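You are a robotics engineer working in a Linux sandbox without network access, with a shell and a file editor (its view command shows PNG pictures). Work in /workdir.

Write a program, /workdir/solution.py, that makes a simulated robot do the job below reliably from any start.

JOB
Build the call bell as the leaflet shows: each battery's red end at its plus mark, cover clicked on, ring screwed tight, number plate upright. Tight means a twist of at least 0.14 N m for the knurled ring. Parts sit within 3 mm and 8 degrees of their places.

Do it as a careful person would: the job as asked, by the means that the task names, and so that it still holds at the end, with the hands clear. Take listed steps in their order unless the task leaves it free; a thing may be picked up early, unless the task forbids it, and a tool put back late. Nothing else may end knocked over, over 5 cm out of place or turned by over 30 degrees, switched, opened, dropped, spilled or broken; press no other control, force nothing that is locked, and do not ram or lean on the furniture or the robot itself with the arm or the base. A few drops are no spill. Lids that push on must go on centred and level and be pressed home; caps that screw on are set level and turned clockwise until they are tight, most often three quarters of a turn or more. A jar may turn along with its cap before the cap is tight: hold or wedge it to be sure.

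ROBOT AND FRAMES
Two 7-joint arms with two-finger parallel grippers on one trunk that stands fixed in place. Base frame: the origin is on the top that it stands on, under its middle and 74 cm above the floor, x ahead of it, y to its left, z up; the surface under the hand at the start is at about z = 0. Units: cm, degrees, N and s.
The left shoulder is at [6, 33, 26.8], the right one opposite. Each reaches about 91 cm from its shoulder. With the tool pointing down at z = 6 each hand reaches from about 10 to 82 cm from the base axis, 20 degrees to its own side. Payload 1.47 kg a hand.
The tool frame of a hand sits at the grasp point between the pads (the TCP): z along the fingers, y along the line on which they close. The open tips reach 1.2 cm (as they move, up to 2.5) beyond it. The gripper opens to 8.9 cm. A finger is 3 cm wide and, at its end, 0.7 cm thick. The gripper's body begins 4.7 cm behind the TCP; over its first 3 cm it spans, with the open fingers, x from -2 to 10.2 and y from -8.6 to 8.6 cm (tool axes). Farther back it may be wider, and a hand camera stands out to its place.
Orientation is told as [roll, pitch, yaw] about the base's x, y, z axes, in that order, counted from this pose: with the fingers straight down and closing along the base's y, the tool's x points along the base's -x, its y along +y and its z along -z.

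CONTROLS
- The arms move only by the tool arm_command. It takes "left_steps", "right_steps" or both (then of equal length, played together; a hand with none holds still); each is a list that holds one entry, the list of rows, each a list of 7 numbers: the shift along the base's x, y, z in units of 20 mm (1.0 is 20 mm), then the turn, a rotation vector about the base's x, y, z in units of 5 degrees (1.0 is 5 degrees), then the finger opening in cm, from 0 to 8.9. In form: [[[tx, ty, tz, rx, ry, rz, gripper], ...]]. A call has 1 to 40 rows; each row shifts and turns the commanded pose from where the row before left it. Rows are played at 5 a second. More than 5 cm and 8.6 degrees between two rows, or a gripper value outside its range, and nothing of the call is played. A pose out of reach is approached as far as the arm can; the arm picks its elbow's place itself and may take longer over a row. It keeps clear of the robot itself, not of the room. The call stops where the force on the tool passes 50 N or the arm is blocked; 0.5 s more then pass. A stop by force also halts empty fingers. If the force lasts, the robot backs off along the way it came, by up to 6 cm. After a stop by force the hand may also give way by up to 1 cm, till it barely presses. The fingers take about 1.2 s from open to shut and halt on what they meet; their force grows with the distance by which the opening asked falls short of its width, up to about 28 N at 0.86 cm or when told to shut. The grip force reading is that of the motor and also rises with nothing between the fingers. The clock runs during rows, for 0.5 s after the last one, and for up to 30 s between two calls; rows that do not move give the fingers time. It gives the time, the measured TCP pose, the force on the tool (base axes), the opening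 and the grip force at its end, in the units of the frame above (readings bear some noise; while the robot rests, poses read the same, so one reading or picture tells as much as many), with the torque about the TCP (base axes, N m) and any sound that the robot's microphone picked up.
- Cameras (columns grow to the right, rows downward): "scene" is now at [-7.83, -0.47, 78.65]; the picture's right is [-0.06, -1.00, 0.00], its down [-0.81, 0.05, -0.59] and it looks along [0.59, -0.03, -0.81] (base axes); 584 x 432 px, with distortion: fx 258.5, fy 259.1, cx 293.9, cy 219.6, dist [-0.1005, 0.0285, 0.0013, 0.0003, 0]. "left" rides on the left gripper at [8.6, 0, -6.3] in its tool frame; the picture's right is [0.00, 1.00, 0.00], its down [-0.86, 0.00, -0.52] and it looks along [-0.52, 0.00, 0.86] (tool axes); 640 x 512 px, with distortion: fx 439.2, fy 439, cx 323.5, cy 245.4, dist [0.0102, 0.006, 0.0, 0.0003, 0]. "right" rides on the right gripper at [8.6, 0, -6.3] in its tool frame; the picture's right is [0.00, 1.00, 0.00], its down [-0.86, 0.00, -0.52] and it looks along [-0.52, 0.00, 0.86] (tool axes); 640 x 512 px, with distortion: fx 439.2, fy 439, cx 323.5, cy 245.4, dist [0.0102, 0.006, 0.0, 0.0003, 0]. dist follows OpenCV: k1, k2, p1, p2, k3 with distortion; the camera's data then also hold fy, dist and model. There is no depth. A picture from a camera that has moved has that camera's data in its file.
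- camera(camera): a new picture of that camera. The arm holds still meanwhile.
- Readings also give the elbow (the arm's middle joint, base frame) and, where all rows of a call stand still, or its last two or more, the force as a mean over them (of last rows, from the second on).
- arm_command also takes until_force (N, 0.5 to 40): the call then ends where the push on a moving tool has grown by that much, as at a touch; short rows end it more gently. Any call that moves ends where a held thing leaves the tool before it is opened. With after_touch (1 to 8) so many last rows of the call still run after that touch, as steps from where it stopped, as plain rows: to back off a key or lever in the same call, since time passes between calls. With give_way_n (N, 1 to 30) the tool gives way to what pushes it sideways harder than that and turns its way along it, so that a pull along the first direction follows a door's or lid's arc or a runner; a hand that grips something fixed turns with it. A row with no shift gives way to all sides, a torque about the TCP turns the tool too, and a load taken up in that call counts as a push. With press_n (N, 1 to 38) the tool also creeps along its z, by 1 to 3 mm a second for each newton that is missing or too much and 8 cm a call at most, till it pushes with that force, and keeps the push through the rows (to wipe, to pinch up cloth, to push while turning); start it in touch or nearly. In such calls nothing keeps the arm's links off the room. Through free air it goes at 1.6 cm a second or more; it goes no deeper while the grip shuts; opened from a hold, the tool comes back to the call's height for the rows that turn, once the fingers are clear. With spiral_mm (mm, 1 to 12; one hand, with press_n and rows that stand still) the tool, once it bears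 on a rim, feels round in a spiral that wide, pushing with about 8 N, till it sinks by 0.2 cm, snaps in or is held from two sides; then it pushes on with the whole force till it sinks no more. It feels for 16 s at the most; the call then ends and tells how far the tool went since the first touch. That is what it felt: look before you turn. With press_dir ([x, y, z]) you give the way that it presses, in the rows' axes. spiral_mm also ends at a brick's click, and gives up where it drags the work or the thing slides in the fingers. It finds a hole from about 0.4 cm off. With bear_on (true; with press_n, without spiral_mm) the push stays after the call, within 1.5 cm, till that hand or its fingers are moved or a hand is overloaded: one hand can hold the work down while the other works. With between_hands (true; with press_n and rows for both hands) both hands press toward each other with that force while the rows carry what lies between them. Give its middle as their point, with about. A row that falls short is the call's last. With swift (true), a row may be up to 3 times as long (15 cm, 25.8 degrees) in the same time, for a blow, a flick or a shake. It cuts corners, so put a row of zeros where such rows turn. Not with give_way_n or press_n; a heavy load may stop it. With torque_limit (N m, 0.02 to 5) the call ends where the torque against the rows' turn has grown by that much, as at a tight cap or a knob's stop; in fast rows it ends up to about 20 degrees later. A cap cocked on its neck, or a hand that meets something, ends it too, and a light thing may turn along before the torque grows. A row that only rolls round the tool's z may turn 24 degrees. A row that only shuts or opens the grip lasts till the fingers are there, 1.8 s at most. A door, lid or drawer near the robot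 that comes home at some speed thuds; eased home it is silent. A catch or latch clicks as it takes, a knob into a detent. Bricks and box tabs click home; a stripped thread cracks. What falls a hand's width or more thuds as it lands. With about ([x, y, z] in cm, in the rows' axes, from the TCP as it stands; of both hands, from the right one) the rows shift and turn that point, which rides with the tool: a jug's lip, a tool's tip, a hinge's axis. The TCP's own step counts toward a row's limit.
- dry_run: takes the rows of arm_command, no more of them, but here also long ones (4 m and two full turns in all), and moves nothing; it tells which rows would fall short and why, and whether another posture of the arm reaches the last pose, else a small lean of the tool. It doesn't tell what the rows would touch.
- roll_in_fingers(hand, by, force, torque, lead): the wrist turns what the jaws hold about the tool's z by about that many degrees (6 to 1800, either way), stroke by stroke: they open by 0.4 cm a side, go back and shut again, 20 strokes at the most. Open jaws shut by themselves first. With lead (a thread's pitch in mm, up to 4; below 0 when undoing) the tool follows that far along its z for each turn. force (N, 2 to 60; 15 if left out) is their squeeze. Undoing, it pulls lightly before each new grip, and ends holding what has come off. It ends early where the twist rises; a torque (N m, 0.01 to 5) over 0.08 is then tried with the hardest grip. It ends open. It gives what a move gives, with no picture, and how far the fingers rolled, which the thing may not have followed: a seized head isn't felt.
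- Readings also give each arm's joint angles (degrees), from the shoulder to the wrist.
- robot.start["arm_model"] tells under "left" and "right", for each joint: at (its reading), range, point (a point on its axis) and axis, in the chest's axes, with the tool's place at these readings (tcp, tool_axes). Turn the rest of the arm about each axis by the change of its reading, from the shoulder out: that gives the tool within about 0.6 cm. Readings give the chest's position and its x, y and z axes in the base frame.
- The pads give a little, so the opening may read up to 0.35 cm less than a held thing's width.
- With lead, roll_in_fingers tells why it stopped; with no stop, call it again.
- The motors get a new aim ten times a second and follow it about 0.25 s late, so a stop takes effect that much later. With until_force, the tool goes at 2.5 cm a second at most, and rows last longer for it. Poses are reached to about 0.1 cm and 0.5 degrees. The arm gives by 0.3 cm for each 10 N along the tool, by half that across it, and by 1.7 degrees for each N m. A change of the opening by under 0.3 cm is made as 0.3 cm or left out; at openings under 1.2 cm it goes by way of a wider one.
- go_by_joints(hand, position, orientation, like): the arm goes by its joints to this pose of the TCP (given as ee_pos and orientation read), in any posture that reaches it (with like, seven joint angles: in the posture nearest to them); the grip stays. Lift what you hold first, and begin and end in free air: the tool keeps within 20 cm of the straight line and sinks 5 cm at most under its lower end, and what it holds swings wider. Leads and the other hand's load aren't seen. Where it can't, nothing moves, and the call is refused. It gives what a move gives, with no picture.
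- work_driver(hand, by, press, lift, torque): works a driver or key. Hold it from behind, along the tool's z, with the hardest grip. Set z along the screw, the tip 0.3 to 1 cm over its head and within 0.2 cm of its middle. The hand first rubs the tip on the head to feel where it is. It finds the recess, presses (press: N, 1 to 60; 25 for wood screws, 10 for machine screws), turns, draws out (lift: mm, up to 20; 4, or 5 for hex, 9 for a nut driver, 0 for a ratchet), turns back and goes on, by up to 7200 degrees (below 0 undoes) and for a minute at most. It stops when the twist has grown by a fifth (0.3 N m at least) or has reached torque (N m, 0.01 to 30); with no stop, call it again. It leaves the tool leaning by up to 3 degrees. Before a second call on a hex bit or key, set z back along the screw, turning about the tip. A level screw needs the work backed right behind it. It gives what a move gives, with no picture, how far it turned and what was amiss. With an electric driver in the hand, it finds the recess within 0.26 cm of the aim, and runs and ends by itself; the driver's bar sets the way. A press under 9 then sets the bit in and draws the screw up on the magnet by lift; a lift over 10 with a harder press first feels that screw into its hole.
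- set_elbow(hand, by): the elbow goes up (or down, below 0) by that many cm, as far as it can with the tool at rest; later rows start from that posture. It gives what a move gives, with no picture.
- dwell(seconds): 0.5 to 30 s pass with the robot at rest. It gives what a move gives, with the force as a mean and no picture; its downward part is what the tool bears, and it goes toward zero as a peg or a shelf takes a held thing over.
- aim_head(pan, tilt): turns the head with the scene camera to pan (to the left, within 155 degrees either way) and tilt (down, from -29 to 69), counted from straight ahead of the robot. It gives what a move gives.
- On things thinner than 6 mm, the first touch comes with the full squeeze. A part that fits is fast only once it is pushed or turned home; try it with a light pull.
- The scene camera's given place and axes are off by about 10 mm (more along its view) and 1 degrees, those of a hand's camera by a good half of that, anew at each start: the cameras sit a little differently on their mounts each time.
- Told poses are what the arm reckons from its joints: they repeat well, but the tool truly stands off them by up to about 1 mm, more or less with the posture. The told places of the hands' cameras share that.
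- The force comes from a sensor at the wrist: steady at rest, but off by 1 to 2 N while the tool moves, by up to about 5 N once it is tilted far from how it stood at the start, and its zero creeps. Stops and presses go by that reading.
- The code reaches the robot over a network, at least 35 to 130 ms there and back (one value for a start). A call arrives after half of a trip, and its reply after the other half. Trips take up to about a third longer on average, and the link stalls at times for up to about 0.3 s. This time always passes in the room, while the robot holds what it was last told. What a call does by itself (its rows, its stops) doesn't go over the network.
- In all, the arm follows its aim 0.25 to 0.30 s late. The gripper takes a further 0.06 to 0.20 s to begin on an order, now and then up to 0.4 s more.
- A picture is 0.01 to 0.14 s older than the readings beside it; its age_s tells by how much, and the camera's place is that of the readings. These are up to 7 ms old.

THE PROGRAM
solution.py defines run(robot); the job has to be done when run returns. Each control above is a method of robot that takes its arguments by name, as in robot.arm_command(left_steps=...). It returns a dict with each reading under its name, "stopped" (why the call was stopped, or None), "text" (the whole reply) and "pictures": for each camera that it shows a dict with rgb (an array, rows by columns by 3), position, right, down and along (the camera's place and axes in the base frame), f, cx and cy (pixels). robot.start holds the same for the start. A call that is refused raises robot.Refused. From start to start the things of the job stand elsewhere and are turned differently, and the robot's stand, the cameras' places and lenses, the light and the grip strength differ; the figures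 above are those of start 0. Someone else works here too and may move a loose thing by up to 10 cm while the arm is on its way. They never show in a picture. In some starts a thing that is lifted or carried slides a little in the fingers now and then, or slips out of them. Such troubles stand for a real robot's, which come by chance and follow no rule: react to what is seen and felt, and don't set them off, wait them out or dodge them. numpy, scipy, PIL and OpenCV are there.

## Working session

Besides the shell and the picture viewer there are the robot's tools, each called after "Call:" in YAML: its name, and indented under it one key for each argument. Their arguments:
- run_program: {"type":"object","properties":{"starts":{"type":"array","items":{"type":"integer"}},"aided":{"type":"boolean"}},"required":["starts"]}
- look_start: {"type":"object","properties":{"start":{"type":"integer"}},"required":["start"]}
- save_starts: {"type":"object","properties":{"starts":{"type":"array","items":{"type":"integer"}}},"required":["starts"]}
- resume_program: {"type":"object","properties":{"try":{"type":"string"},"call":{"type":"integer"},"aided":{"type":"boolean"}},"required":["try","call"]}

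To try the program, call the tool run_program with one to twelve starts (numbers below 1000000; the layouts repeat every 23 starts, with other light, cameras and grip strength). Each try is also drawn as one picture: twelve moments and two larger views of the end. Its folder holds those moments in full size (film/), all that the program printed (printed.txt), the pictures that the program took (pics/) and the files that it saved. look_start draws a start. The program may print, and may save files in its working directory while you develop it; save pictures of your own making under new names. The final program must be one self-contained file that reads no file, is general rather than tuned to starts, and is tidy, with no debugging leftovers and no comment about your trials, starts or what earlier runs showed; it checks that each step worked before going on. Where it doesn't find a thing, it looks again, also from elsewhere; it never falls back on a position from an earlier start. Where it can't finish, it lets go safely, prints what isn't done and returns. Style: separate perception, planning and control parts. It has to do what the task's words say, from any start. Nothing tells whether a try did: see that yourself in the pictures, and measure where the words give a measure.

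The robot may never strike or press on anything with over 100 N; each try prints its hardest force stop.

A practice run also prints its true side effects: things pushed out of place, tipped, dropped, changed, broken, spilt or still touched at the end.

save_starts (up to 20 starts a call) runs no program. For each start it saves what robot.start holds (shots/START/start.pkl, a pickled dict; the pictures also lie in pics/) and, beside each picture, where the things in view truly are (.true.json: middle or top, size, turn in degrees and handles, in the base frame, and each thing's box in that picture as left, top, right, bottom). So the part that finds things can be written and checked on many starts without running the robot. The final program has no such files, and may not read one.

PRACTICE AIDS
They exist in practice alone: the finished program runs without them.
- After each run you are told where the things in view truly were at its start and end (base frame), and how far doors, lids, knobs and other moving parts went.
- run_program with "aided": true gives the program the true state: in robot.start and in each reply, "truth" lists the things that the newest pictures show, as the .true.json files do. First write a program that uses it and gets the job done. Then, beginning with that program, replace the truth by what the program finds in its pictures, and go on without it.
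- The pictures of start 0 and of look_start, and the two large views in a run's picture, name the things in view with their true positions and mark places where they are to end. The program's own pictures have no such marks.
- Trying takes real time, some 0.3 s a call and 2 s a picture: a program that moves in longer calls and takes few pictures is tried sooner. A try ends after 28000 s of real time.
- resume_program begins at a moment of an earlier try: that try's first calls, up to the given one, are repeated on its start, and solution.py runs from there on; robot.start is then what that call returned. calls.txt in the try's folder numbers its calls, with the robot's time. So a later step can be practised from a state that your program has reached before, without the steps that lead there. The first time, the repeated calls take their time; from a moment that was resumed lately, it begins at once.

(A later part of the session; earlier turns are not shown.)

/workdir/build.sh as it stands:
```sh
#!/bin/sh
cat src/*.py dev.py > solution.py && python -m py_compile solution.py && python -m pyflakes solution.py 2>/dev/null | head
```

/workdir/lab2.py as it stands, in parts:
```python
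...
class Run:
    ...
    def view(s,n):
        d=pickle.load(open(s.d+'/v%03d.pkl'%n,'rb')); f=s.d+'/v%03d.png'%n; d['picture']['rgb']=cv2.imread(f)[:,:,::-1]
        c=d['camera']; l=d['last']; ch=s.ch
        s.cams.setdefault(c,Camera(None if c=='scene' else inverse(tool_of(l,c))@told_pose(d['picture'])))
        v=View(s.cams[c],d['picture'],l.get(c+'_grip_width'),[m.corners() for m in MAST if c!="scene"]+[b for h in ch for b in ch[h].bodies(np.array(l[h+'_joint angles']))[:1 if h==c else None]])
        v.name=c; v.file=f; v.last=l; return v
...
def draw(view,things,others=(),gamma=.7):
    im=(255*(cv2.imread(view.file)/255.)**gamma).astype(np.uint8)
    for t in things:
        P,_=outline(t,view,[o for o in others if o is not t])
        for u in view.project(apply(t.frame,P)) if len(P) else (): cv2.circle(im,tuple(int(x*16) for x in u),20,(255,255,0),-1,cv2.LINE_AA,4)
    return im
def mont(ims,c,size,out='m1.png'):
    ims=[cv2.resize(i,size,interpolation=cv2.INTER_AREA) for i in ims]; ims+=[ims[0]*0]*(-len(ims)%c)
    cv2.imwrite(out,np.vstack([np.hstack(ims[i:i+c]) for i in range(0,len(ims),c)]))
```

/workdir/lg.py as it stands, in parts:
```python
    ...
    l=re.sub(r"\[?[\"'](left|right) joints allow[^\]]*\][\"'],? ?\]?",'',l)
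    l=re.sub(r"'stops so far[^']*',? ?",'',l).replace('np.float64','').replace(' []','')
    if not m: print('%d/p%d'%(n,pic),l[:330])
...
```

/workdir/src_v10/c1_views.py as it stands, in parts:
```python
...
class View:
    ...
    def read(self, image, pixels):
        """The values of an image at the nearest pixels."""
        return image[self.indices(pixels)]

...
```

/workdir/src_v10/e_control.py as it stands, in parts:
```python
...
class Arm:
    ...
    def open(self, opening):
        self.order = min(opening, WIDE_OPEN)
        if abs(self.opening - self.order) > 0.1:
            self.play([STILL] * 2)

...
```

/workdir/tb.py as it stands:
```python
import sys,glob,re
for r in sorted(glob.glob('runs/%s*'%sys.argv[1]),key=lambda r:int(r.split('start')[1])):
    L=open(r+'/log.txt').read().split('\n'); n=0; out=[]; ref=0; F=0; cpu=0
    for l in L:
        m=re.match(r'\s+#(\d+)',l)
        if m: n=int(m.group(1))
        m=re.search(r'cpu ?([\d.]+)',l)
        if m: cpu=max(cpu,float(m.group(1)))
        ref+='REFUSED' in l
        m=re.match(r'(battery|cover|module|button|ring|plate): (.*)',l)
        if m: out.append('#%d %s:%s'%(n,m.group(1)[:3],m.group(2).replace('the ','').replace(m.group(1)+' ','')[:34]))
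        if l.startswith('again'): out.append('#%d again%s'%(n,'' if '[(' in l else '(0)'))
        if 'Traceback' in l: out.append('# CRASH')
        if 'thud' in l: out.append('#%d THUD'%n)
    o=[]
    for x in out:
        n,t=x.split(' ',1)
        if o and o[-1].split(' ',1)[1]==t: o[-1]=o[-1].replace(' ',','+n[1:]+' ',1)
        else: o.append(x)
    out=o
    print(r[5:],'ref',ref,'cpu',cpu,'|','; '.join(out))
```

Call:
run_program:
  starts: [190,191,202,143,161,177]
  aided: true

```text
start 190: the program ran to its end; ended at 1296 s after 653 calls; force stops 0; side effects: none; picture: runs/041_start190/film.png
truly, at the start (base frame, cm): call bell foot middle [49.0, 10.9, 1.4], turned -173.0 degrees; bell battery middle [36.3, 10.8, 1.7], turned -19.0 degrees; bell battery middle [23.2, 19.3, 0.7], turned 85.0 degrees; radio module middle [74.6, 9.1, 2.1], turned -156.0 degrees; bell button middle [63.6, 19.0, 1.8], turned -109.0 degrees; table number plate middle [73.4, 4.8, 4.0], turned -167.0 degrees; battery cover middle [34.8, 1.4, 2.1], turned -126.0 degrees; knurled ring middle [65.4, 6.1, 2.1], turned 101.0 degrees; call bell leaflet middle [54.7, -15.0, 13.3], turned -173.0 degrees; battery board middle [30.7, 8.0, 0.9], turned -172.0 degrees
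truly, at the end (base frame, cm): call bell foot middle [48.6, 10.2, 1.4], turned -176.0 degrees; bell button middle [52.2, 11.8, 3.8], turned 92.0 degrees; table number plate middle [49.0, 6.4, 4.4], turned 4.0 degrees; battery cover middle [44.9, 11.1, 2.5], turned -176.0 degrees; knurled ring middle [52.2, 11.7, 2.6], turned 104.0 degrees
The call bell is built.

start 191: the program ran to its end; ended at 1016 s after 551 calls; force stops 0; side effects: none; picture: runs/041_start191/film.png
truly, at the start (base frame, cm): call bell foot middle [49.9, 9.8, 1.4], turned -90.0 degrees; bell battery middle [35.8, 16.5, 1.7], turned -79.0 degrees; bell battery middle [19.1, 26.2, 0.7], turned 132.0 degrees; radio module middle [60.2, 4.6, 1.7], turned 141.0 degrees; bell button middle [79.1, 14.2, 1.4], turned 79.0 degrees; table number plate middle [69.7, 5.9, 4.0], turned -179.0 degrees; battery cover middle [24.8, 4.9, 2.1], turned 25.0 degrees; knurled ring middle [62.2, 13.3, 2.1], turned -104.0 degrees; call bell leaflet middle [47.6, -11.2, 13.3], turned -176.0 degrees; battery board middle [30.5, 10.8, 0.9], turned -180.0 degrees
truly, at the end (base frame, cm): call bell foot middle [49.7, 9.8, 1.4], turned -91.0 degrees; bell button middle [48.6, 13.4, 3.8], turned 67.0 degrees; table number plate middle [53.7, 9.7, 4.4], turned 89.0 degrees; battery cover middle [48.5, 6.1, 2.5], turned 89.0 degrees; knurled ring middle [48.6, 13.5, 2.6], turned -133.0 degrees
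The call bell is built.

start 202: the program ran to its end; ended at 1091 s after 583 calls; force stops 0; side effects: none; picture: runs/041_start202/film.png
truly, at the start (base frame, cm): call bell foot middle [28.4, 22.6, 1.4], turned 36.0 degrees; bell battery middle [13.0, 21.6, 0.7], turned 97.0 degrees; bell battery middle [4.7, 9.3, 1.7], turned 171.0 degrees; radio module middle [40.2, 28.8, 2.1], turned -44.0 degrees; bell button middle [55.8, 31.0, 1.8], turned -67.0 degrees; table number plate middle [49.1, 28.3, 4.0], turned -143.0 degrees; battery cover middle [18.6, 0.5, 2.1], turned 60.0 degrees; knurled ring middle [48.5, 38.5, 2.1], turned -110.0 degrees; call bell leaflet middle [48.3, 1.7, 13.3], turned -140.0 degrees; bell parts board middle [44.6, 34.3, 1.0], turned -143.0 degrees
truly, at the end (base frame, cm): call bell foot middle [28.1, 22.5, 1.4], turned 36.0 degrees; radio module middle [25.8, 19.4, 2.5], turned 41.0 degrees; bell button middle [24.4, 29.8, 1.6], turned -67.0 degrees; table number plate middle [40.1, 16.0, 2.9], turned 134.0 degrees; battery cover middle [31.8, 23.7, 2.5], turned 36.0 degrees; knurled ring middle [48.5, 38.5, 2.1], turned -110.0 degrees
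Not done: button, ring, plate (the button could not be fitted)

start 143: the program ran to its end; ended at 1512 s after 725 calls; force stops 0; side effects: none; picture: runs/041_start143/film.png
truly, at the start (base frame, cm): call bell foot middle [20.5, -2.7, 1.4], turned 128.0 degrees; bell battery middle [12.5, -23.0, 0.7], turned -149.0 degrees; bell battery middle [16.4, -34.3, 0.7], turned -98.0 degrees; radio module middle [20.9, 17.1, 2.1], turned 23.0 degrees; bell button middle [32.9, 26.4, 1.8], turned 108.0 degrees; table number plate middle [35.5, 17.9, 4.0], turned -92.0 degrees; battery cover middle [30.9, -24.2, 2.1], turned 20.0 degrees; knurled ring middle [29.0, 18.1, 2.1], turned -92.0 degrees; call bell leaflet middle [52.3, -0.2, 13.3], turned -81.0 degrees; bell parts board middle [28.0, 18.1, 1.0], turned -92.0 degrees; battery board middle [26.7, -20.4, 0.9], turned -92.0 degrees
truly, at the end (base frame, cm): call bell foot middle [20.6, -2.6, 1.4], turned 128.0 degrees; bell button middle [23.8, -4.8, 3.8], turned -14.0 degrees; table number plate middle [17.6, -5.1, 4.4], turned 127.0 degrees; battery cover middle [19.3, 1.0, 2.5], turned 128.0 degrees; knurled ring middle [23.8, -4.8, 2.6], turned -143.0 degrees
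The call bell is built.

start 161: the program ran to its end; ended at 1065 s after 556 calls; force stops 0; side effects: none; picture: runs/041_start161/film.png
truly, at the start (base frame, cm): call bell foot middle [55.2, 5.6, 1.4], turned 95.0 degrees; bell battery middle [38.1, 6.1, 1.7], turned -65.0 degrees; bell battery middle [29.3, 11.2, 1.7], turned 174.0 degrees; radio module middle [69.4, 4.3, 2.1], turned -167.0 degrees; bell button middle [65.6, 11.3, 1.8], turned 20.0 degrees; table number plate middle [73.5, -0.6, 4.0], turned -178.0 degrees; battery cover middle [33.6, -0.7, 2.1], turned -89.0 degrees; knurled ring middle [82.7, 3.6, 1.9], turned 12.0 degrees; call bell leaflet middle [54.4, -17.6, 13.3], turned 176.0 degrees; battery board middle [31.3, 5.9, 0.9], turned 174.0 degrees; bell parts board middle [73.3, 6.9, 1.0], turned -178.0 degrees
truly, at the end (base frame, cm): call bell foot middle [54.7, 5.9, 1.4], turned 94.0 degrees; bell button middle [56.1, 2.3, 3.8], turned 14.0 degrees; table number plate middle [50.8, 5.6, 4.4], turned -86.0 degrees; battery cover middle [55.6, 9.7, 2.5], turned -86.0 degrees; knurled ring middle [56.1, 2.3, 2.6], turned 60.0 degrees
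The call bell is built.

start 177: the program ran to its end; ended at 1215 s after 642 calls; force stops 0; side effects: none; picture: runs/041_start177/film.png
truly, at the start (base frame, cm): call bell foot middle [46.9, 10.0, 1.4], turned -24.0 degrees; bell battery middle [27.5, 19.8, 1.7], turned -76.0 degrees; bell battery middle [19.2, 20.5, 0.7], turned -75.0 degrees; radio module middle [72.5, 21.1, 2.1], turned -20.0 degrees; bell button middle [75.5, 14.2, 1.4], turned 73.0 degrees; table number plate middle [66.6, 7.5, 4.0], turned -177.0 degrees; battery cover middle [20.9, 5.4, 2.1], turned 1.0 degrees; knurled ring middle [63.8, 13.0, 2.1], turned 103.0 degrees; call bell leaflet middle [46.2, -12.4, 13.3], turned 180.0 degrees; battery board middle [23.1, 10.7, 0.9], turned -168.0 degrees; bell parts board middle [66.1, 15.0, 1.0], turned -177.0 degrees
truly, at the end (base frame, cm): call bell foot middle [46.8, 10.0, 1.4], turned -25.0 degrees; bell button middle [42.9, 10.4, 3.8], turned 127.0 degrees; table number plate middle [48.5, 13.5, 4.4], turned -25.0 degrees; battery cover middle [49.7, 7.3, 2.5], turned -25.0 degrees; knurled ring middle [42.9, 10.4, 2.6], turned 111.0 degrees
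The call bell is built.
```

```bash
cd /workdir && ./build.sh; python tb.py 041 | cut -c1-330; for s in 190 191 202 143 161 177; do echo -n "$s: "; sed -n '/SCEN end/,$p' runs/041_start$s/log.txt | grep "^locate \(mod\|but\|pla\)\|^plans" | sed 's/np.float64//g' | awk '/^locate/{k=substr($2,1,3); for(i=1;i<=NF;i++) if($i=="tilt") t=$(i+1); on=1; printf "%s%d ",k,t} /^plans/&&on{gsub(/[(),\[\]]/,"",$3); printf "[%s] ",$3; on=0}' | cut -c1-260; echo; done;  sed -n '/SCEN end/,$p' runs/041_start202/log.txt | sed -n '/^locate button/,$p' | grep -v "follow\|picture\| go \|level\| ar [lr].*until_force.: 12} $\|misfit\|boards" | sed 's/cpu[0-9.]* //; s/Mz [-0-9.]* //; s/{.until_force.: /uf/; s/np.float64//g' | cut -c1-150 | head -30
```

```text
041_start143 ref 5 cpu 49.0 | #256 bat:right arm fell short; #271 bat:fingers met something on way down; #518 mod:is no longer where it was
041_start161 ref 1 cpu 30.2 | 
041_start177 ref 1 cpu 40.5 | #459,469 but:it did not go into its seat
041_start190 ref 0 cpu 49.5 | #216 bat:slipped out of fingers; #221,223 again(0); #345 mod:slipped out of fingers; #432 but:fingers did not close on it; #482,492 but:it did not go into its seat
041_start191 ref 1 cpu 30.6 | 
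041_start202 ref 1 cpu 40.7 | #396 THUD; #396 mod:slipped out of fingers; #404,406,408,417 again(0); #426,430,442,446,450,462,466,470,482,486,490,502,506,510,522,526,530,542,546,550,562,566,570,582 but:there is no way to get hold of it
190: mod90 [13.4] mod168 [12.4] mod90 [28.6] mod0 but5 [2.7] but180 [9.7] but106 [9.3] but0 [0.2] but0 [1.1] pla169 [28.9] pla90 [8.1] pla0 

191: mod90 [18.0] mod90 [26.1] mod0 but106 [13.3] but0 [0.5] but0 [0.8] pla90 pla90 [5.0] pla0 

202: mod90 [20.3] mod90 [30.2] mod48 mod0 but106 [] but106 [] but106 [] but106 [] but106 [] but106 [] but106 [] but106 [] but106 [] but106 [] but106 [] but106 [] but106 [] but106 [] but106 [] but106 [] but106 [] but106 [] but106 [] but106 [] but106 [] but106 [] but

143: mod90 [20.3] mod90 [30.7] mod90 [30.6] mod0 [1.7] mod0 [1.1] mod0 but106 [13.6] but0 [0.1] but0 [0.6] pla180 [27.7] pla90 [4.8] pla0 

161: mod90 [18.1] mod90 [26.5] mod0 but106 [13.1] but0 [0.2] but0 [7.3] pla90 [4.5] pla0 

177: mod90 [15.3] mod0 [1.5] mod0 but106 [10.3] but0 [0.8] but0 [0.5] pla180 [24.2] pla90 pla90 [4.7] pla0 

locate button [24.29 29.87  1.73] yaw 29.5 tilt 106.0 [0.68 0.65]
plans []
button: there is no way to get hold of it
locate button [24.32 29.87  1.73] yaw 29.1 tilt 106.0 [0.66 0.67]
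plans []
button: there is no way to get hold of it
locate button [24.34 29.9   1.76] yaw 29.0 tilt 106.0 [0.66 0.66]
plans []
button: there is no way to get hold of it
locate button [24.33 29.89  1.73] yaw 28.5 tilt 106.0 [0.65 0.67]
plans []
button: there is no way to get hold of it
locate button [24.32 29.88  1.74] yaw 29.8 tilt 106.0 [0.63 0.67]
plans []
button: there is no way to get hold of it
locate button [24.34 29.9   1.76] yaw 30.0 tilt 106.0 [0.62 0.67]
plans []
button: there is no way to get hold of it
locate button [24.32 29.88  1.74] yaw 28.8 tilt 106.0 [0.67 0.66]
plans []
button: there is no way to get hold of it
locate button [24.32 29.9   1.74] yaw 29.1 tilt 106.0 [0.65 0.68]
plans []
button: there is no way to get hold of it
locate button [24.28 29.85  1.73] yaw 29.1 tilt 106.0 [0.64 0.68]
plans []
button: there is no way to get hold of it
locate button [24.31 29.87  1.74] yaw 29.2 tilt 106.0 [0.67 0.64]
plans []
button: there is no way to get hold of it
```

```bash
cd /workdir && grep -n "picture" runs/041_start202/log.txt | sed -n '/#42[0-9] /p' | head -3; grep "^locate button" runs/041_start202/log.txt | head -5; sed -n '/#385 /,/#397 /p' runs/041_start202/log.txt | cut -c1-120; python - <<'E'
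exec(open('lab2.py').read())
r=Run('041_start202'); L=open(r.d+'/log.txt').read(); ns=[int(n) for c,n in re.findall(r'#(\d+) picture (\d+)',L) if 420<int(c)<431]
mont([draw(r.view(n),[]) for n in ns[-3:]],3,(480,384))
E
```

```text
587:   #420 picture 96 left cpu 0.0
589:   #422 picture 97 left cpu 0.0
595:   #424 picture 98 left cpu 0.0
locate button [55.65 31.04  1.71] yaw -99.3 tilt 0.0 [0.82 0.81]
locate button [24.32 29.86  1.73] yaw 28.6 tilt 106.0 [0.66 0.67]
locate button [24.34 29.88  1.74] yaw 28.5 tilt 106.0 [0.69 0.7 ]
locate button [24.35 29.88  1.75] yaw 29.6 tilt 106.0 [0.67 0.68]
locate button [24.29 29.87  1.73] yaw 29.5 tilt 106.0 [0.68 0.65]
   #385 picture 86 right cpu 0.0
   check module 0.92 [-0.03 -0.13  0.    0.07  0.05 -0.38]
   #386 t770 cpu0.0 ar r [21.17, -13.64, 5.5] [0.6, 58.9, -53.4] F [-1.0, 0.1, 0.3] Mz -0.1 w 5.41 {'until_force': 12} 
   #387 t771 cpu0.0 ar r [21.05, -13.57, 5.52] [-0.3, 59.1, -54.1] F [-0.9, -0.3, 0.2] Mz -0.12 w 5.41 {'until_force': 1
   #388 t774 cpu0.0 ar r [21.06, -13.56, 2.7] [-0.2, 59.1, -54.1] F [-1.0, -0.3, -0.1] Mz -0.13 w 5.41 {'until_force': 5
   #389 t776 cpu0.0 ar r [21.05, -13.56, 2.71] [-0.2, 59.1, -53.7] F [-1.0, -0.2, 0.3] Mz -0.14 w 3.87  
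   #390 picture 87 right cpu 0.0
   imprint module 321 262
      true-est [-0.02  0.04 -0.11]
   #391 t778 cpu0.1 ar r [21.0, -13.6, 5.5] [0.2, 59.4, -53.8] F [-1.0, -0.3, -0.1] Mz -0.13 w 3.87  
   placing 2.8
   #392 t780 cpu1.7 go r [22.51, -15.68, 7.05] [0.2, 59.4, -53.8] F [-1.0, -0.4, -0.2] Mz -0.15 w 3.87 q [-16, 3, 20, 15
   #393 t781 cpu0.0 go r [26.08, -20.55, 10.65] [0.8, 59.3, -53.4] F [-1.0, 0.0, 0.1] Mz -0.1 w 3.87 q [-21, 1, 14, 152,
   #394 t782 cpu0.0 go r [29.5, -25.45, 14.16] [0.1, 59.4, -54.2] F [-0.9, -0.2, -0.1] Mz -0.11 w 3.87 q [-25, 2, 10, 14
   #395 t784 cpu0.0 go r [31.47, -25.01, 19.47] [-16.7, 40.9, -72.0] F [-1.2, -0.1, -0.4] Mz -0.09 w 3.87 q [-21, -12, 1
   #396 t786 cpu0.0 go r [32.01, -23.16, 26.77] [-15.4, 24.4, -81.7] F [-0.9, 0.0, 0.0] Mz -0.03 w 0.38 q [-8, -26, 8, 1
module: the module slipped out of the fingers
   #397 t787 cpu0.4 go r [32.71, -27.45, 17.1] [0.1, 31.3, -75.1] F [-1.0, -0.2, 0.2] Mz -0.06 w 0.0 q [-12, -26, 2, 154
```

View /workdir/m1.png

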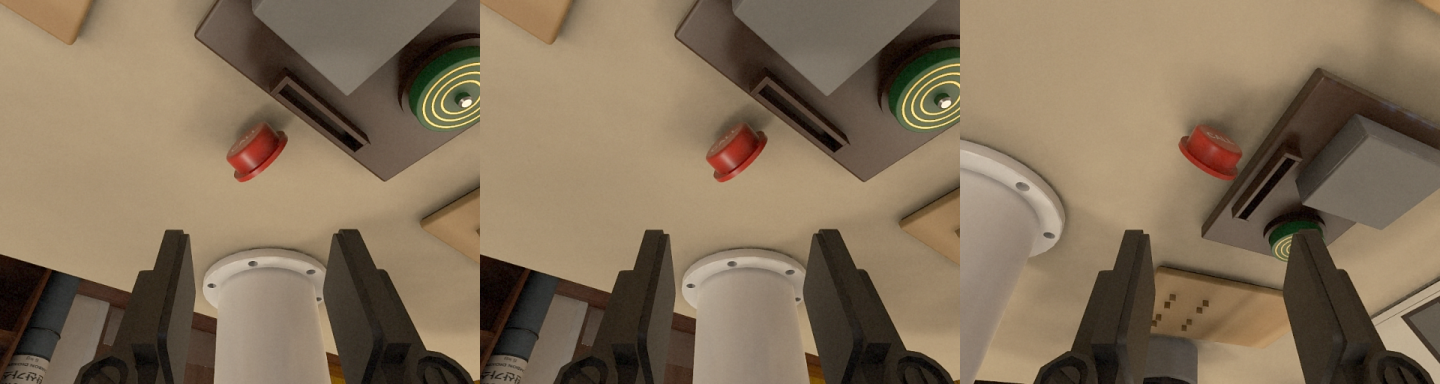

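```bash
cd /workdir && wc -l src/*.py && cat e69.py && cat src/d_planning.py
```

```text
   243 src/a_geometry.py
   378 src/b_models.py
   157 src/c1_views.py
   196 src/c2_search.py
   306 src/c3_scene.py
   435 src/d_planning.py
   208 src/e_control.py
   259 src/f_scout.py
   286 src/g_job.py
  2468 total
exec(open('lab2.py').read())
class Fake:
    def __init__(s,st): s.start=st
r=Run('038_start202'); d=pickle.load(open(sorted(glob.glob(r.d+'/state*.pkl'))[-1],'rb'))
link=Link(Fake(r.st)); arms=[Arm(link,h) for h in('left','right')]; link.readings=d['last']
for a in arms: a.rest=REST
w=World(); w.unseen=0; T=w.things=[Thing(k,fr) for k,fr in d['things']]; foot=w.first('foot'); S=seats([1,-1]); S['ring']=[TIGHT_RING]
w.first('leaflet').frame=standing(48.3,1.7,0,-140); o,V=r.first(); w.set_top(find_top(o))
foot.shape=foot_shape([(SHAPES[k],x) for k in S for x in S[k] if k!='plate']); p=w.first('plate'); P=Planner(w,arms)
goals=alike(p,foot.frame@S['plate'][0])
for li in (4,1,2):
  for yaw in (-160,-115,-70,-25,20,65,110,155):
    lie=p.shape.lies[li]; p.frame=standing(37.4,17.4,0,yaw-(footward(lie) if li!=1 else 0))@lie; t=time.time()
    if li==2: p.frame=shift(2,-3)@p.frame
    pl=P.transfers(arms,p,goals,P.free_places(p,foot),20); out=''
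    if pl and pl[0].cost>20: out=p.at(P.shelving(pl[0].arm,p,pl[0].grip,P.free_places(p,foot))[1]).lie[2,:3]
    print(li,yaw,[(x.arm.hand[0],round(x.cost,1),x.grip.width) for x in pl[:1]],out,pl and inverse(pl[0].grip.hold)[:3,3],'%.0fs'%(time.time()-t))
# ======================================================================================
# Planning: grips and seats
# ======================================================================================

DOWN = turn(x=180)
PICK_LIFT, PICK_BACK = 2.8, 3.2
LEANS = {0: 0, 12: 0.7, -12: 1.2, 24: 1.6, -24: 2.6, 35: 2.8, 46: 4.0, 55: 5.5}
CORNER_LEANS = {25: 0, 34: 0.8, 17: 1, 44: 2, -25: 1.5, -17: 2, 0: 4}
STEEP_LEANS = {-34: 4, 55: 5.5, 64: 7}
FORWARD_LEANS, BACKWARD_LEANS = {46: 0, 55: 0, 59: 0, 64: 0.5}, {-27: 1, -34: 1}
TIPPING_SLIDES = np.array([0, 0.45, 0.8, 1.4])
LOW_TIPS = 0.1


def holds(headings, leans, slides=(0.0,), skews=(0,), rises=(0.0,), extra=0.0):
    """Ways to take hold: the hand's heading, lean, slide along the part, skew and rise, and how awkward that is."""
    return [(heading, lean, slide, skew, rise, leans[lean] + 2 * abs(slide) + abs(skew) / 5 + 2 * rise + extra)
            for heading, lean, slide, skew, rise in product(headings, leans, slides, skews, rises)]


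class Handling:
    """How a kind of part is held and put in.

    tips is the height of the fingertips above its bottom, entry the height above its seat at which it may
    first touch, enough the one at which it may be let go, push the most force with which the fingers put it in.
    The odd ways to take hold are for when none of the others will do. A fallen part is righted by tipping
    degrees at a time. A part that may slide down in the fingers unseen is carried higher by sag.
    """

    def __init__(self, tips, entry, enough, push, ways, odd_ways=(), tipping=90, sag=0.0):
        self.tips, self.entry, self.enough, self.push = tips, entry, enough, push
        self.ways, self.odd_ways, self.tipping = ways, odd_ways, tipping
        self.sag, self.hover = sag, entry + 2.5 + sag


ALL_ROUND = range(0, 360, 15)
ROUND_WAYS = holds(ALL_ROUND, LEANS), holds(ALL_ROUND, LEANS | STEEP_LEANS, (-0.7,))
BATTERY_WAYS = (
    holds((0, 180), CORNER_LEANS, (0, -0.5, 0.5, -1.1, 1.1, -1.7, 1.7))
    + holds((90, 270), LEANS, extra=2.0)
    + holds((90, 270), {0: 0}, (-1, 1), extra=2.0)
    + holds((0, 180), {34: 1, 44: 2, -25: 2}, (0, -1.1, 1.1), (-22, 22)),
    holds((0, 180), CORNER_LEANS | STEEP_LEANS, (0, -1.1, 1.1, -1.7, 1.7), (0, -12, 12, -24, 24))
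    + holds((90, 270), STEEP_LEANS, extra=2.0)
    + holds((90, 270), {lean: cost for lean, cost in LEANS.items() if lean < 40}, (-0.4, 0.4), extra=2.0)
    + holds((90, 270), {0: 0}, (-1.3, 1.3), extra=2.0))
HANDLING = {
    "battery": Handling(0.14, 1.0, 0.75, 18, *BATTERY_WAYS),
    "cover": Handling(0.6, 1.7, 0.9, 18, holds((0, 90, 180, 270), LEANS, (0, -1, 1)),
                      holds((0, 90, 180, 270), LEANS | STEEP_LEANS, (0, -1.8, 1.8), (0, -12, 12))),
    "module": Handling(0.8, 0.6, 0.35, 12, *ROUND_WAYS),
    "button": Handling(0.45, 0.4, 0.3, 6, *ROUND_WAYS, tipping=72),
    "ring": Handling(0.75, 2.6, 0.35, 9, *ROUND_WAYS),
    "plate": Handling(2.2, 1.0, 0.7, 16, holds((0, 180), LEANS), sag=2.5),
}


def ways_to_hold(part):
    """The usual and the odd ways to take hold of a part; in the usual ones for a fallen part, the hand can tip it."""
    if part.upright:
        return HANDLING[part.kind].ways, HANDLING[part.kind].odd_ways
    height = np.ptp(part.at(part.lie).heights)
    rises = (0, 0.6) if height > 1.2 else (0,)
    if part.lie[2, 2] > -0.9:
        ahead, left, back, right = footward(part.lie) + np.arange(0, 360, 90)[:, None]
        odd = holds([*ahead, *back], LEANS, rises=rises) + holds([*left, *right], LEANS, rises=[max(height - 1.7, 0)])
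    else:
        ahead = back = ALL_ROUND[::1 if part.shape.axis else 6]
        odd = holds(ahead, LEANS, rises=rises)
    forward = holds(ahead, FORWARD_LEANS, -TIPPING_SLIDES, rises=rises)
    return forward + holds(back, BACKWARD_LEANS, TIPPING_SLIDES, rises=rises), odd


def footward(frame):
    """The heading from the top to the bottom of a part that lies on its side."""
    return round(yaw_of(frame @ turn(y=90)))


def hand_pose(position, heading, pitch=0.0):
    """Fingers down with the camera towards heading; pitch leans the fingers to the camera's side."""
    return standing(*position, heading) @ turn(y=-pitch) @ DOWN


def fingertip_pose(pitch, opening, past):
    """The tool pose whose lowest fingertip corners are at height zero, so far past the z axis."""
    side = 1 if pitch >= 0 else -1
    return hand_pose((-side * past, 0, 0), 0, pitch) @ shift(side * PAD_HALF, 0, -tip_depth(opening))


@lru_cache
def fine_skin(shape):
    return np.concatenate([solid.skin(0.1) for solid in shape.solids])


class Grip:
    """A way to hold a part: grasp is the tool's pose in the part's frame, hold the part's in the tool's afterwards.

    They differ by the skew, which the fingers take out as they close. The fingers come down wide and let go loose.
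    A grip is firm if the pads meet the part well inside their edges. A battery that is held by its ends does not
    go into its bay. The lies are those in which the part can be put aside, the more upright one first.
    """

    def __init__(self, part, heading=0, pitch=0, slide=0.0, skew=0, rise=0.0, cost=0.0):
        handling, lie = HANDLING[part.kind], turn(z=-heading) @ part.lie
        spot = inverse(lie) @ shift(slide, 0, rise + (handling.tips if part.upright else LOW_TIPS))
        past = min(PAD_HALF * np.cos(np.radians(pitch)), 0.22 / np.tan(np.radians(max(abs(pitch), 1))))
        x, y, z = apply(inverse(spot @ fingertip_pose(pitch, 0.0, past)), fine_skin(part.shape)).T
        inside = np.minimum(tip_depth(0.0) - z, PAD_HALF - np.abs(x))
        between = np.r_[0, y[inside > -0.1]]
        bite = min(inside[y < between.min() + 0.002].max(), inside[y > between.max() - 0.002].max())
        self.firm = bite > (0.27 if part.upright else min(0.45, np.ptp(part.at(lie).heights) / 4))
        self.width = round(np.ptp(between) + 0.06, 1)
        self.wide = self.width + (0.9 if part.kind == "battery" else 1.4) + abs(skew) / 20
        self.loose = max(round(np.ptp(y) + 0.6, 1), 1.9)
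        self.by_ends = part.kind == "battery" and heading % 180 == 90
        tipped, hand = turn(y=np.sign(pitch) * handling.tipping) @ lie, fingertip_pose(pitch, self.width, past)
        self.lies = [part.shape.resting(tipped)] * int(tipped[2, 2] > lie[2, 2] + 0.5) + [part.lie]
        self.grasp, self.hold, self.cost = spot @ turn(z=skew) @ hand, inverse(spot @ hand), cost


def alike(part, frame):
    """All the poses in which a part looks as it does in the given one."""
    yaws = range(0, 360, 15) if part.shape.axis == 2 else (0,) if part.kind == "battery" else (0, 180)
    return [frame @ turn(z=yaw) for yaw in yaws]


def seats(plus_ways):
    """Where the parts belong on the foot; the ring's seat is the start of its thread."""
    return {"battery": [standing(bay, HOLDER[1], 1.7, 90 * way) for bay, way in zip(BAYS, plus_ways)],
            "cover": [shift(*HOLDER, FLOOR)], "module": [shift(*COLLAR, FLOOR)], "button": [shift(*COLLAR, 3.0)],
            "ring": [shift(*COLLAR, 1.9)], "plate": [shift(*SLOT, FLOOR)]}


def misfit(part, frame):
    """How far a part is from a pose: sideways, in height, and in degrees."""
    offset = part.middle - part.at(frame).middle
    axis = part.shape.axis
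    if axis is not None:
        angle = angle_between(part.frame[:3, axis], frame[:3, axis])
    else:
        angle = min(np.linalg.norm(difference(part.frame, each)[1]) for each in alike(part, frame))
    return np.linalg.norm(offset[:2]), offset[2], angle


# ======================================================================================
# Planning: postures and ways
# ======================================================================================

Pick = namedtuple("Pick", "cost arm grip joints")
REST = np.array([-50.0, -28, 0, 90, 0, 118, 0])
SWAY = np.array([1, 1, 1, 1, 0.6, 0.6, 0.3])
BERTH = 6.5
FENCE = 30.0  # cm beyond the table's edge, where the unknown room begins


def by_cost(picks):
    return sorted((pick for pick in picks if pick.cost < np.inf), key=lambda pick: pick.cost)


def effort(joints, start):
    """About how many seconds the way from start to each posture takes, with a charge on odd postures."""
    return np.abs(joints - start).max(-1) / 55 + np.abs(joints[..., 2]) / 40 + np.abs(joints[..., 4]) / 70


class Planner:
    """Finds postures and ways that keep clear of all that is known."""

    def __init__(self, world, arms):
        self.world, self.arms = world, arms

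    def gaps(self, points, skip):
        """The distance from each point to the table or the nearest thing on it."""
        return np.minimum(self.low_gaps(points, skip), self.leaflet_gaps(points))

    def leaflet_gaps(self, points):
        """The distance from each point to the leaflet, which gets a margin higher up."""
        leaflet = self.world.first("leaflet")
        return leaflet.distance(points) - ramp(points[..., 2], 3, 6) if leaflet else np.full(points.shape[:-1], 12.0)

    def low_gaps(self, points, skip):
        """The distance from each point to the table or the nearest thing on it but for the leaflet."""
        gaps = points[..., 2].copy()
        for thing in self.world.besides(*skip, self.world.first("leaflet")):
            near = np.linalg.norm(points - thing.middle, axis=-1) - thing.shape.reach - 1 < np.minimum(gaps, 12)
            gaps[near] = np.minimum(gaps[near], thing.distance(points[near]))
        if self.world.cloth is not None:
            low = gaps > points[..., 2] - 20
            gaps[low] = np.minimum(gaps[low], self.world.cloth.query(points[low], distance_upper_bound=12)[0])
        return gaps

    def robot_gaps(self, arm, points):
        """The distance from each point to the mast or the arm's own column."""
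        return np.min([solid.distance(points) for solid in MAST + arm.chain.column], axis=0)

    def berth_gaps(self, arm, points):
        """How far each point lies outside the wide berth that the robot keeps around the other arm at its rest."""
        other = next(each for each in self.arms if each is not arm)
        centres, radii = other.chain.all_spheres(tuple(other.rest))
        return (cdist(points.reshape(-1, 3), centres) - radii - BERTH).min(1).reshape(points.shape[:-1])

    def rooms(self, arm, joints, points, skip):
        """The room left in each posture around the arm and these points, which ride with its tool.

        It is told four times: towards the low things, the leaflet, the robot itself and the fence round the table.
        """
        hand = apply(arm.chain.forward(joints)[0], points)
        centres, radii = arm.chain.spheres(joints)
        upper_arm = np.linalg.norm(hand[:, ::4, None] - centres[:, None, :2], axis=-1) - radii[:2]
        own = np.min([self.robot_gaps(arm, hand).min(1) - 1.0, upper_arm.min((1, 2)),
                      (self.robot_gaps(arm, centres[:, 3:]) - radii[3:]).min(1) + 1.0,
                      self.berth_gaps(arm, hand[:, ::4]).min(1),
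                      (self.berth_gaps(arm, centres) - radii).min(1)], axis=0)
        if arm.refused:
            own = np.minimum(own, 0.1 * (cdist(joints * SWAY, np.array(arm.refused) * SWAY).min(1) - 8))
        everything, radii = np.concatenate([hand, centres], 1), np.r_[np.zeros(len(points)), radii]
        low = np.minimum((self.low_gaps(everything, skip) - radii).min(1), hand[..., 2].min(1) - self.world.unseen)
        fence = FENCE - (self.world.overhang(everything) + radii).max(1)
        return np.c_[low, (self.leaflet_gaps(everything) - radii).min(1), 6 * own, fence]

    def travel_rooms(self, arm, joints):
        """The rooms left in each posture around the arm as it is, with its load."""
        points = list(gripper_points(round(arm.opening, 1)))
        if arm.load is not None:
            skin = arm.load.shape.skin[::2]
            points += [apply(arm.hold, skin - sag * UP) for sag in {0.0, HANDLING[arm.load.kind].sag}]
        return self.rooms(arm, joints, np.concatenate(points), [arm.load])

    def detours(self, arm, ends):
        """Postures by which a way may lead: drawn back from either end, and high ones with either end's wrist."""
        postures = []
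        for joints in ends:
            tool = arm.chain.forward(joints)[0][0]
            ways = (UP, -tool[:3, 2], unit(UP + unit((45, 0, 0) - tool[:3, 3] * (1, 1, 0))))
            tools = [pose(length * way) @ tool for way in ways for length in (3, 6, 10, 17, 27)]
            found, reached = arm.chain.solve(np.array(tools), joints)
            postures += list(found[reached & (np.abs(found[:, 6] - joints[6]) < 90)])
            for first, second, fourth in grid((ends[0][0], ends[1][0], 0), (-25, 5), (85, 120)):
                postures.append([first, second, joints[2] / 2, fourth, *joints[4:]])
        return postures

    def route(self, arm, goal):
        """Postures that lead to the goal, by a roomy way if there is one; else by a narrow one, or None."""
        if any(np.linalg.norm((goal - joints) * SWAY) < 8 for joints in arm.refused):
            return None
        roomy = self.shortest_way(arm, goal, 3.5 if arm.load is None else 2.5, 0.2)
        return roomy or self.shortest_way(arm, goal, 1.0, 0.05)

    def shortest_way(self, arm, goal, margin, widening):
        """The stops of the shortest way, a low one for a load, that keeps the margin but for its ends; or None."""
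        ends = np.array([arm.joints, goal])
        end_places, end_rooms = arm.chain.forward(ends)[0][:, :3, 3], self.travel_rooms(arm, ends)

        def clear(postures):
            away = np.linalg.norm(arm.chain.forward(postures)[0][:, None, :3, 3] - end_places, axis=2)
            needed = np.minimum(margin, (end_rooms - 0.3 + widening * away[..., None]).min(1))
            return (self.travel_rooms(arm, postures) >= needed).all(1)

        @lru_cache(None)
        def open_leg(a, b):
            path = np.linspace(stops[a], stops[b], int(np.abs(stops[b] - stops[a]).max() / 3) + 3)
            return clear(path[::4]).all() and clear(path).all()

        stops = ends
        if open_leg(0, 1):
            return self.in_short_legs(arm, ends)
        detours = np.array(self.detours(arm, ends) + arm.trail[-12:])
        stops = np.r_[ends, detours[clear(detours)]]
        lengths = cdist(stops * SWAY, stops * SWAY) + 20
        if arm.load is not None:
            lengths += 0.5 * np.maximum(0, arm.chain.forward(stops)[0][:, 2, 3] - end_places[:, 2].min()) ** 2
        for _ in range(400):
            before, path = dijkstra(lengths, indices=0, return_predecessors=True)[1], [1]
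            if before[1] < 0:
                break
            while path[0]:
                path.insert(0, int(before[path[0]]))
            blocked = next((leg for leg in zip(path, path[1:]) if not open_leg(*leg)), None)
            if blocked is None:
                return self.in_short_legs(arm, stops[path])
            lengths[blocked] = lengths[blocked[::-1]] = np.inf
        return None

    def in_short_legs(self, arm, stops):
        """The stops after the first, with more between them wherever the tool would swing wide or carry a load fast."""
        result = []
        for a, b in zip(stops, stops[1:]):
            places = arm.chain.forward(np.linspace(a, b, 9))[0][:, :3, 3]
            swing = np.linalg.norm(places - np.linspace(places[0], places[-1], 9), axis=1).max()
            sink = places[[0, -1], 2].min() - places[:, 2].min()
            fast = arm.load is not None and np.linalg.norm(places[-1] - places[0]) > 9
            result += self.in_short_legs(arm, [a, (a + b) / 2, b]) if swing > 15 or sink > 3.5 or fast else [b]
        return result

    def viewpoints(self, arm, target, distances, earlier=(), tilts=(0, 16, 31, 44)):
        """Postures from which the hand camera sees the target, best first; near ones and new sights are preferred."""
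        aim = unit(np.array([0, -0.08 if arm.load is None else -0.3, 1.0]))
        tools = []
        for heading, tilt, distance in grid(np.arange(0, 360, 15), tilts, distances):
            tool = hand_pose((0, 0, 0), heading, 31 - tilt)
            camera = tool @ CAMERA_MOUNT
            tools.append(pose(target - distance * camera[:3, :3] @ aim - camera[:3, 3]) @ tool)
        joints, reached = arm.chain.postures(np.array(tools))
        joints, cameras = joints[reached], np.array(tools)[reached] @ CAMERA_MOUNT
        if not len(joints):
            return []
        sights = target - cameras[:, :3, 3]
        lengths = np.linalg.norm(sights, axis=1)
        cost = effort(joints, arm.joints) + 0.4 * lengths
        for eye in earlier:
            cost += 0.2 * np.maximum(0, 42 - angle_between(sights, target - eye))
        rays = cameras[:, None, :3, 3] + np.linspace(0, 1 - 5 / lengths, 14).T[..., None] * sights[:, None]
        cost += 20 * (self.gaps(rays, [arm.load]).min(1) < 1.0)
        clear = self.travel_rooms(arm, joints).min(1) > 2.5
        return list(joints[clear][np.argsort(cost[clear])])

    def approaches(self, arm, tools, lift, openings, skip, back=0.0, slack=0.0):
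        """For each tool pose, the posture that stands off it by lift and back, and its cost.

        The cost is infinite where more room is lacking than slack.
        """
        tools = np.array(tools)
        low, reached = arm.chain.postures(tools)
        high, also = arm.chain.solve(pose(lift) @ tools @ shift(z=-back), low)
        usable = reached & also & (np.abs(high - low).max(1) < 60)
        costs = np.full(len(tools), np.inf)
        if usable.any():
            tools, low = tools[usable], low[usable]
            fingers, body = gripper_points(max(openings))
            fingers = np.concatenate([fingers] + [fingertip_points(opening) for opening in openings])
            fingers = apply(tools, fingers)
            near = np.minimum(self.gaps(fingers, skip).min(1), self.robot_gaps(arm, fingers[:, ::7]).min(1) - 0.6)
            far = np.minimum(self.rooms(arm, low, body, skip), self.rooms(arm, high[usable], body, skip)).min(1)
            cost = 0.25 * effort(high[usable], arm.joints) + 4 * np.abs(tools[:, 2, 1]) + 1.5 * (np.abs(low[:, 4]) > 90)
            cost += 2.4 * ramp(low[:, 3], 65, 29) + 2 * ramp(low[:, 3], 166, 170) + ramp(np.abs(low[:, 6]), 150, 165)
            cost += 5 * np.maximum(0, 0.4 - near) + 0.6 * np.maximum(0, 3 - far) + 6 * np.maximum(0, 0.5 - far)
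            cost += sum(3.0 * (np.linalg.norm((high[usable] - joints) * SWAY, axis=1) < 6) for joints in arm.shunned)
            costs[usable] = np.where(np.minimum(near - 0.03, far - 0.5) > -slack, cost, np.inf)
        return high, costs

    def placing(self, arm, part, grip, goals, hold=None, charges=0.0):
        """The cheapest of the goals for a part in that grip: its cost, the goal and the posture above it.

        A part that is already in the hand, sitting as hold tells, may be let go a little above the goal.
        """
        hold, slack = (grip.hold, 0.0) if hold is None else (hold, 0.2)
        tools, lift = shift(z=slack) @ np.array(goals) @ inverse(hold), HANDLING[part.kind].hover * UP
        postures, costs = self.approaches(arm, tools, lift, (grip.width, grip.loose), [part], slack=slack)
        costs += charges
        best = int(np.argmin(costs))
        return costs[best], goals[best], postures[best]

    def shelving(self, arm, part, grip, places, hold=None):
        """Like placing, to put a part aside on one of the places; a fallen part that cannot be tipped is turned."""
        for lie in grip.lies if places else ():
            untipped = lie is grip.lies[-1] and lie[2, 2] < 1
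            goals = [place @ lie for place in places
                     if not untipped or np.linalg.norm(difference(place @ lie, part.frame)[1]) > 60]
            charges = 8 * untipped + (np.minimum(self.righting(part, goals), 8) if abs(lie[2, 2]) < 0.5 else 0)
            cost, goal, joints = self.placing(arm, part, grip, goals, hold, charges)
            if cost < np.inf:
                return cost, goal, joints
        return np.inf, None, None

    def righting(self, part, frames):
        """For each pose of a part on its side, the cost of reaching for it with the lean that stands it up."""
        hand = fingertip_pose(59, 7.0, 1.0)
        tools = [standing(*part.at(frame).middle[:2], 0.5, footward(frame)) @ hand for frame in frames]
        costs = [self.approaches(arm, tools, PICK_LIFT * UP, (7.0,), [part], PICK_BACK)[1] for arm in self.arms]
        return np.min(costs, axis=0)

    def pickings(self, arm, part, ways):
        """Those of the ways in which the arm can take a part firmly, best first."""
        grips, picks = [grip for way in ways if (grip := Grip(part, *way)).firm], []
        for openings in {(grip.width, grip.wide) for grip in grips}:
            group = [grip for grip in grips if (grip.width, grip.wide) == openings]
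            tools = [part.frame @ grip.grasp for grip in group]
            postures, costs = self.approaches(arm, tools, PICK_LIFT * part.up, openings, [part], PICK_BACK)
            picks += [Pick(cost + grip.cost, arm, grip, joints) for cost, grip, joints in zip(costs, group, postures)]
        return by_cost(picks)

    def transfers(self, arms, part, goals, places, charge):
        """The picks after which a part can go to one of the goals or, at a charge, aside to one of the places.

        The best come first, and the first of the arms is preferred.
        """
        plans = []
        for ways in ways_to_hold(part):
            for pick in by_cost(pick._replace(cost=pick.cost + 2.0 * (arm is not arms[0]))
                                for arm in arms for pick in self.pickings(arm, part, ways))[:60]:
                if len(plans) > 3 and pick.cost + 0.5 > plans[3].cost:
                    break
                cost = np.inf if pick.grip.by_ends else self.placing(pick.arm, part, pick.grip, goals)[0]
                if cost > charge:
                    cost = min(cost, charge + self.shelving(pick.arm, part, pick.grip, places)[0])
                plans = by_cost(plans + [pick._replace(cost=pick.cost + cost)])
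            if plans and plans[0].cost < 12:
                break
        return plans

    def free_places(self, part, foot):
        """Poses in which a part can lie on the bare table with room around it, at some places that lie well apart."""
        spots = grid(np.arange(14, 76, 2), np.arange(-30, 31, 2), [0])
        gaps = np.min([thing.distance(spots + height * UP) - height / 5
                       for thing in self.world.besides(part) for height in (1, 8, 16, 24)], axis=0)
        if self.world.cloth is not None:
            gaps = np.minimum(gaps, self.world.cloth.query(spots)[0])
        gaps = np.min([gaps] + [self.robot_gaps(arm, spots + 10 * UP) - 8 for arm in self.arms], axis=0)
        gaps = np.minimum(gaps, -self.world.overhang(spots) - 5)
        ranks = np.linalg.norm(spots - foot.middle, axis=1) + 4 * np.maximum(0, 8 - gaps)
        chosen = []
        for k in np.argsort(ranks):
            if gaps[k] > part.shape.reach + 1 and all(np.linalg.norm(spots[k] - spot) > 6.5 for spot in chosen):
                chosen.append(spots[k])
        return [standing(*spot, yaw_of(foot.frame) + yaw) for spot in chosen[:7] for yaw in range(0, 360, 45)]

    def presses(self, arm, point, skip):
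        """Tool poses that put the shut fingertips on a point, each with the posture above it, best first."""
        options = [(heading, pitch) for heading in range(0, 360, 15) for pitch in (0, 15, 30)]
        tools = [standing(*point, heading) @ fingertip_pose(pitch, 0.0, 0.0 if pitch else PAD_HALF)
                 for heading, pitch in options]
        postures, costs = self.approaches(arm, shift(z=0.3) @ np.array(tools), 3 * UP, (0.0,), skip)
        costs += np.array(options)[:, 1] / 5
        return [(tools[k], postures[k]) for k in np.argsort(costs) if costs[k] < np.inf]

    def stroke(self, arm, ring, grip, opening):
        """The longest clockwise turn that the arm can give the ring: its angle, first tool pose, posture above."""
        tools = [ring.frame @ turn(z=-heading) @ inverse(grip.hold) for heading in range(0, 360, 15)]
        postures, costs = self.approaches(arm, tools, 4 * UP, (grip.width, opening), [ring])
        usable = costs < np.inf
        smooth = (np.abs(np.roll(postures, -1, 0) - postures).max(1) < 40) & usable & np.roll(usable, -1)
        lengths = [int(np.argmin(np.r_[np.roll(smooth, -k)[:14], False])) for k in range(24)]
        first = max(range(24), key=lambda k: lengths[k] - 0.1 * min(np.roll(costs, -k)[:lengths[k] + 1].max(), 9))
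        return 15 * lengths[first], tools[first], postures[first]
```

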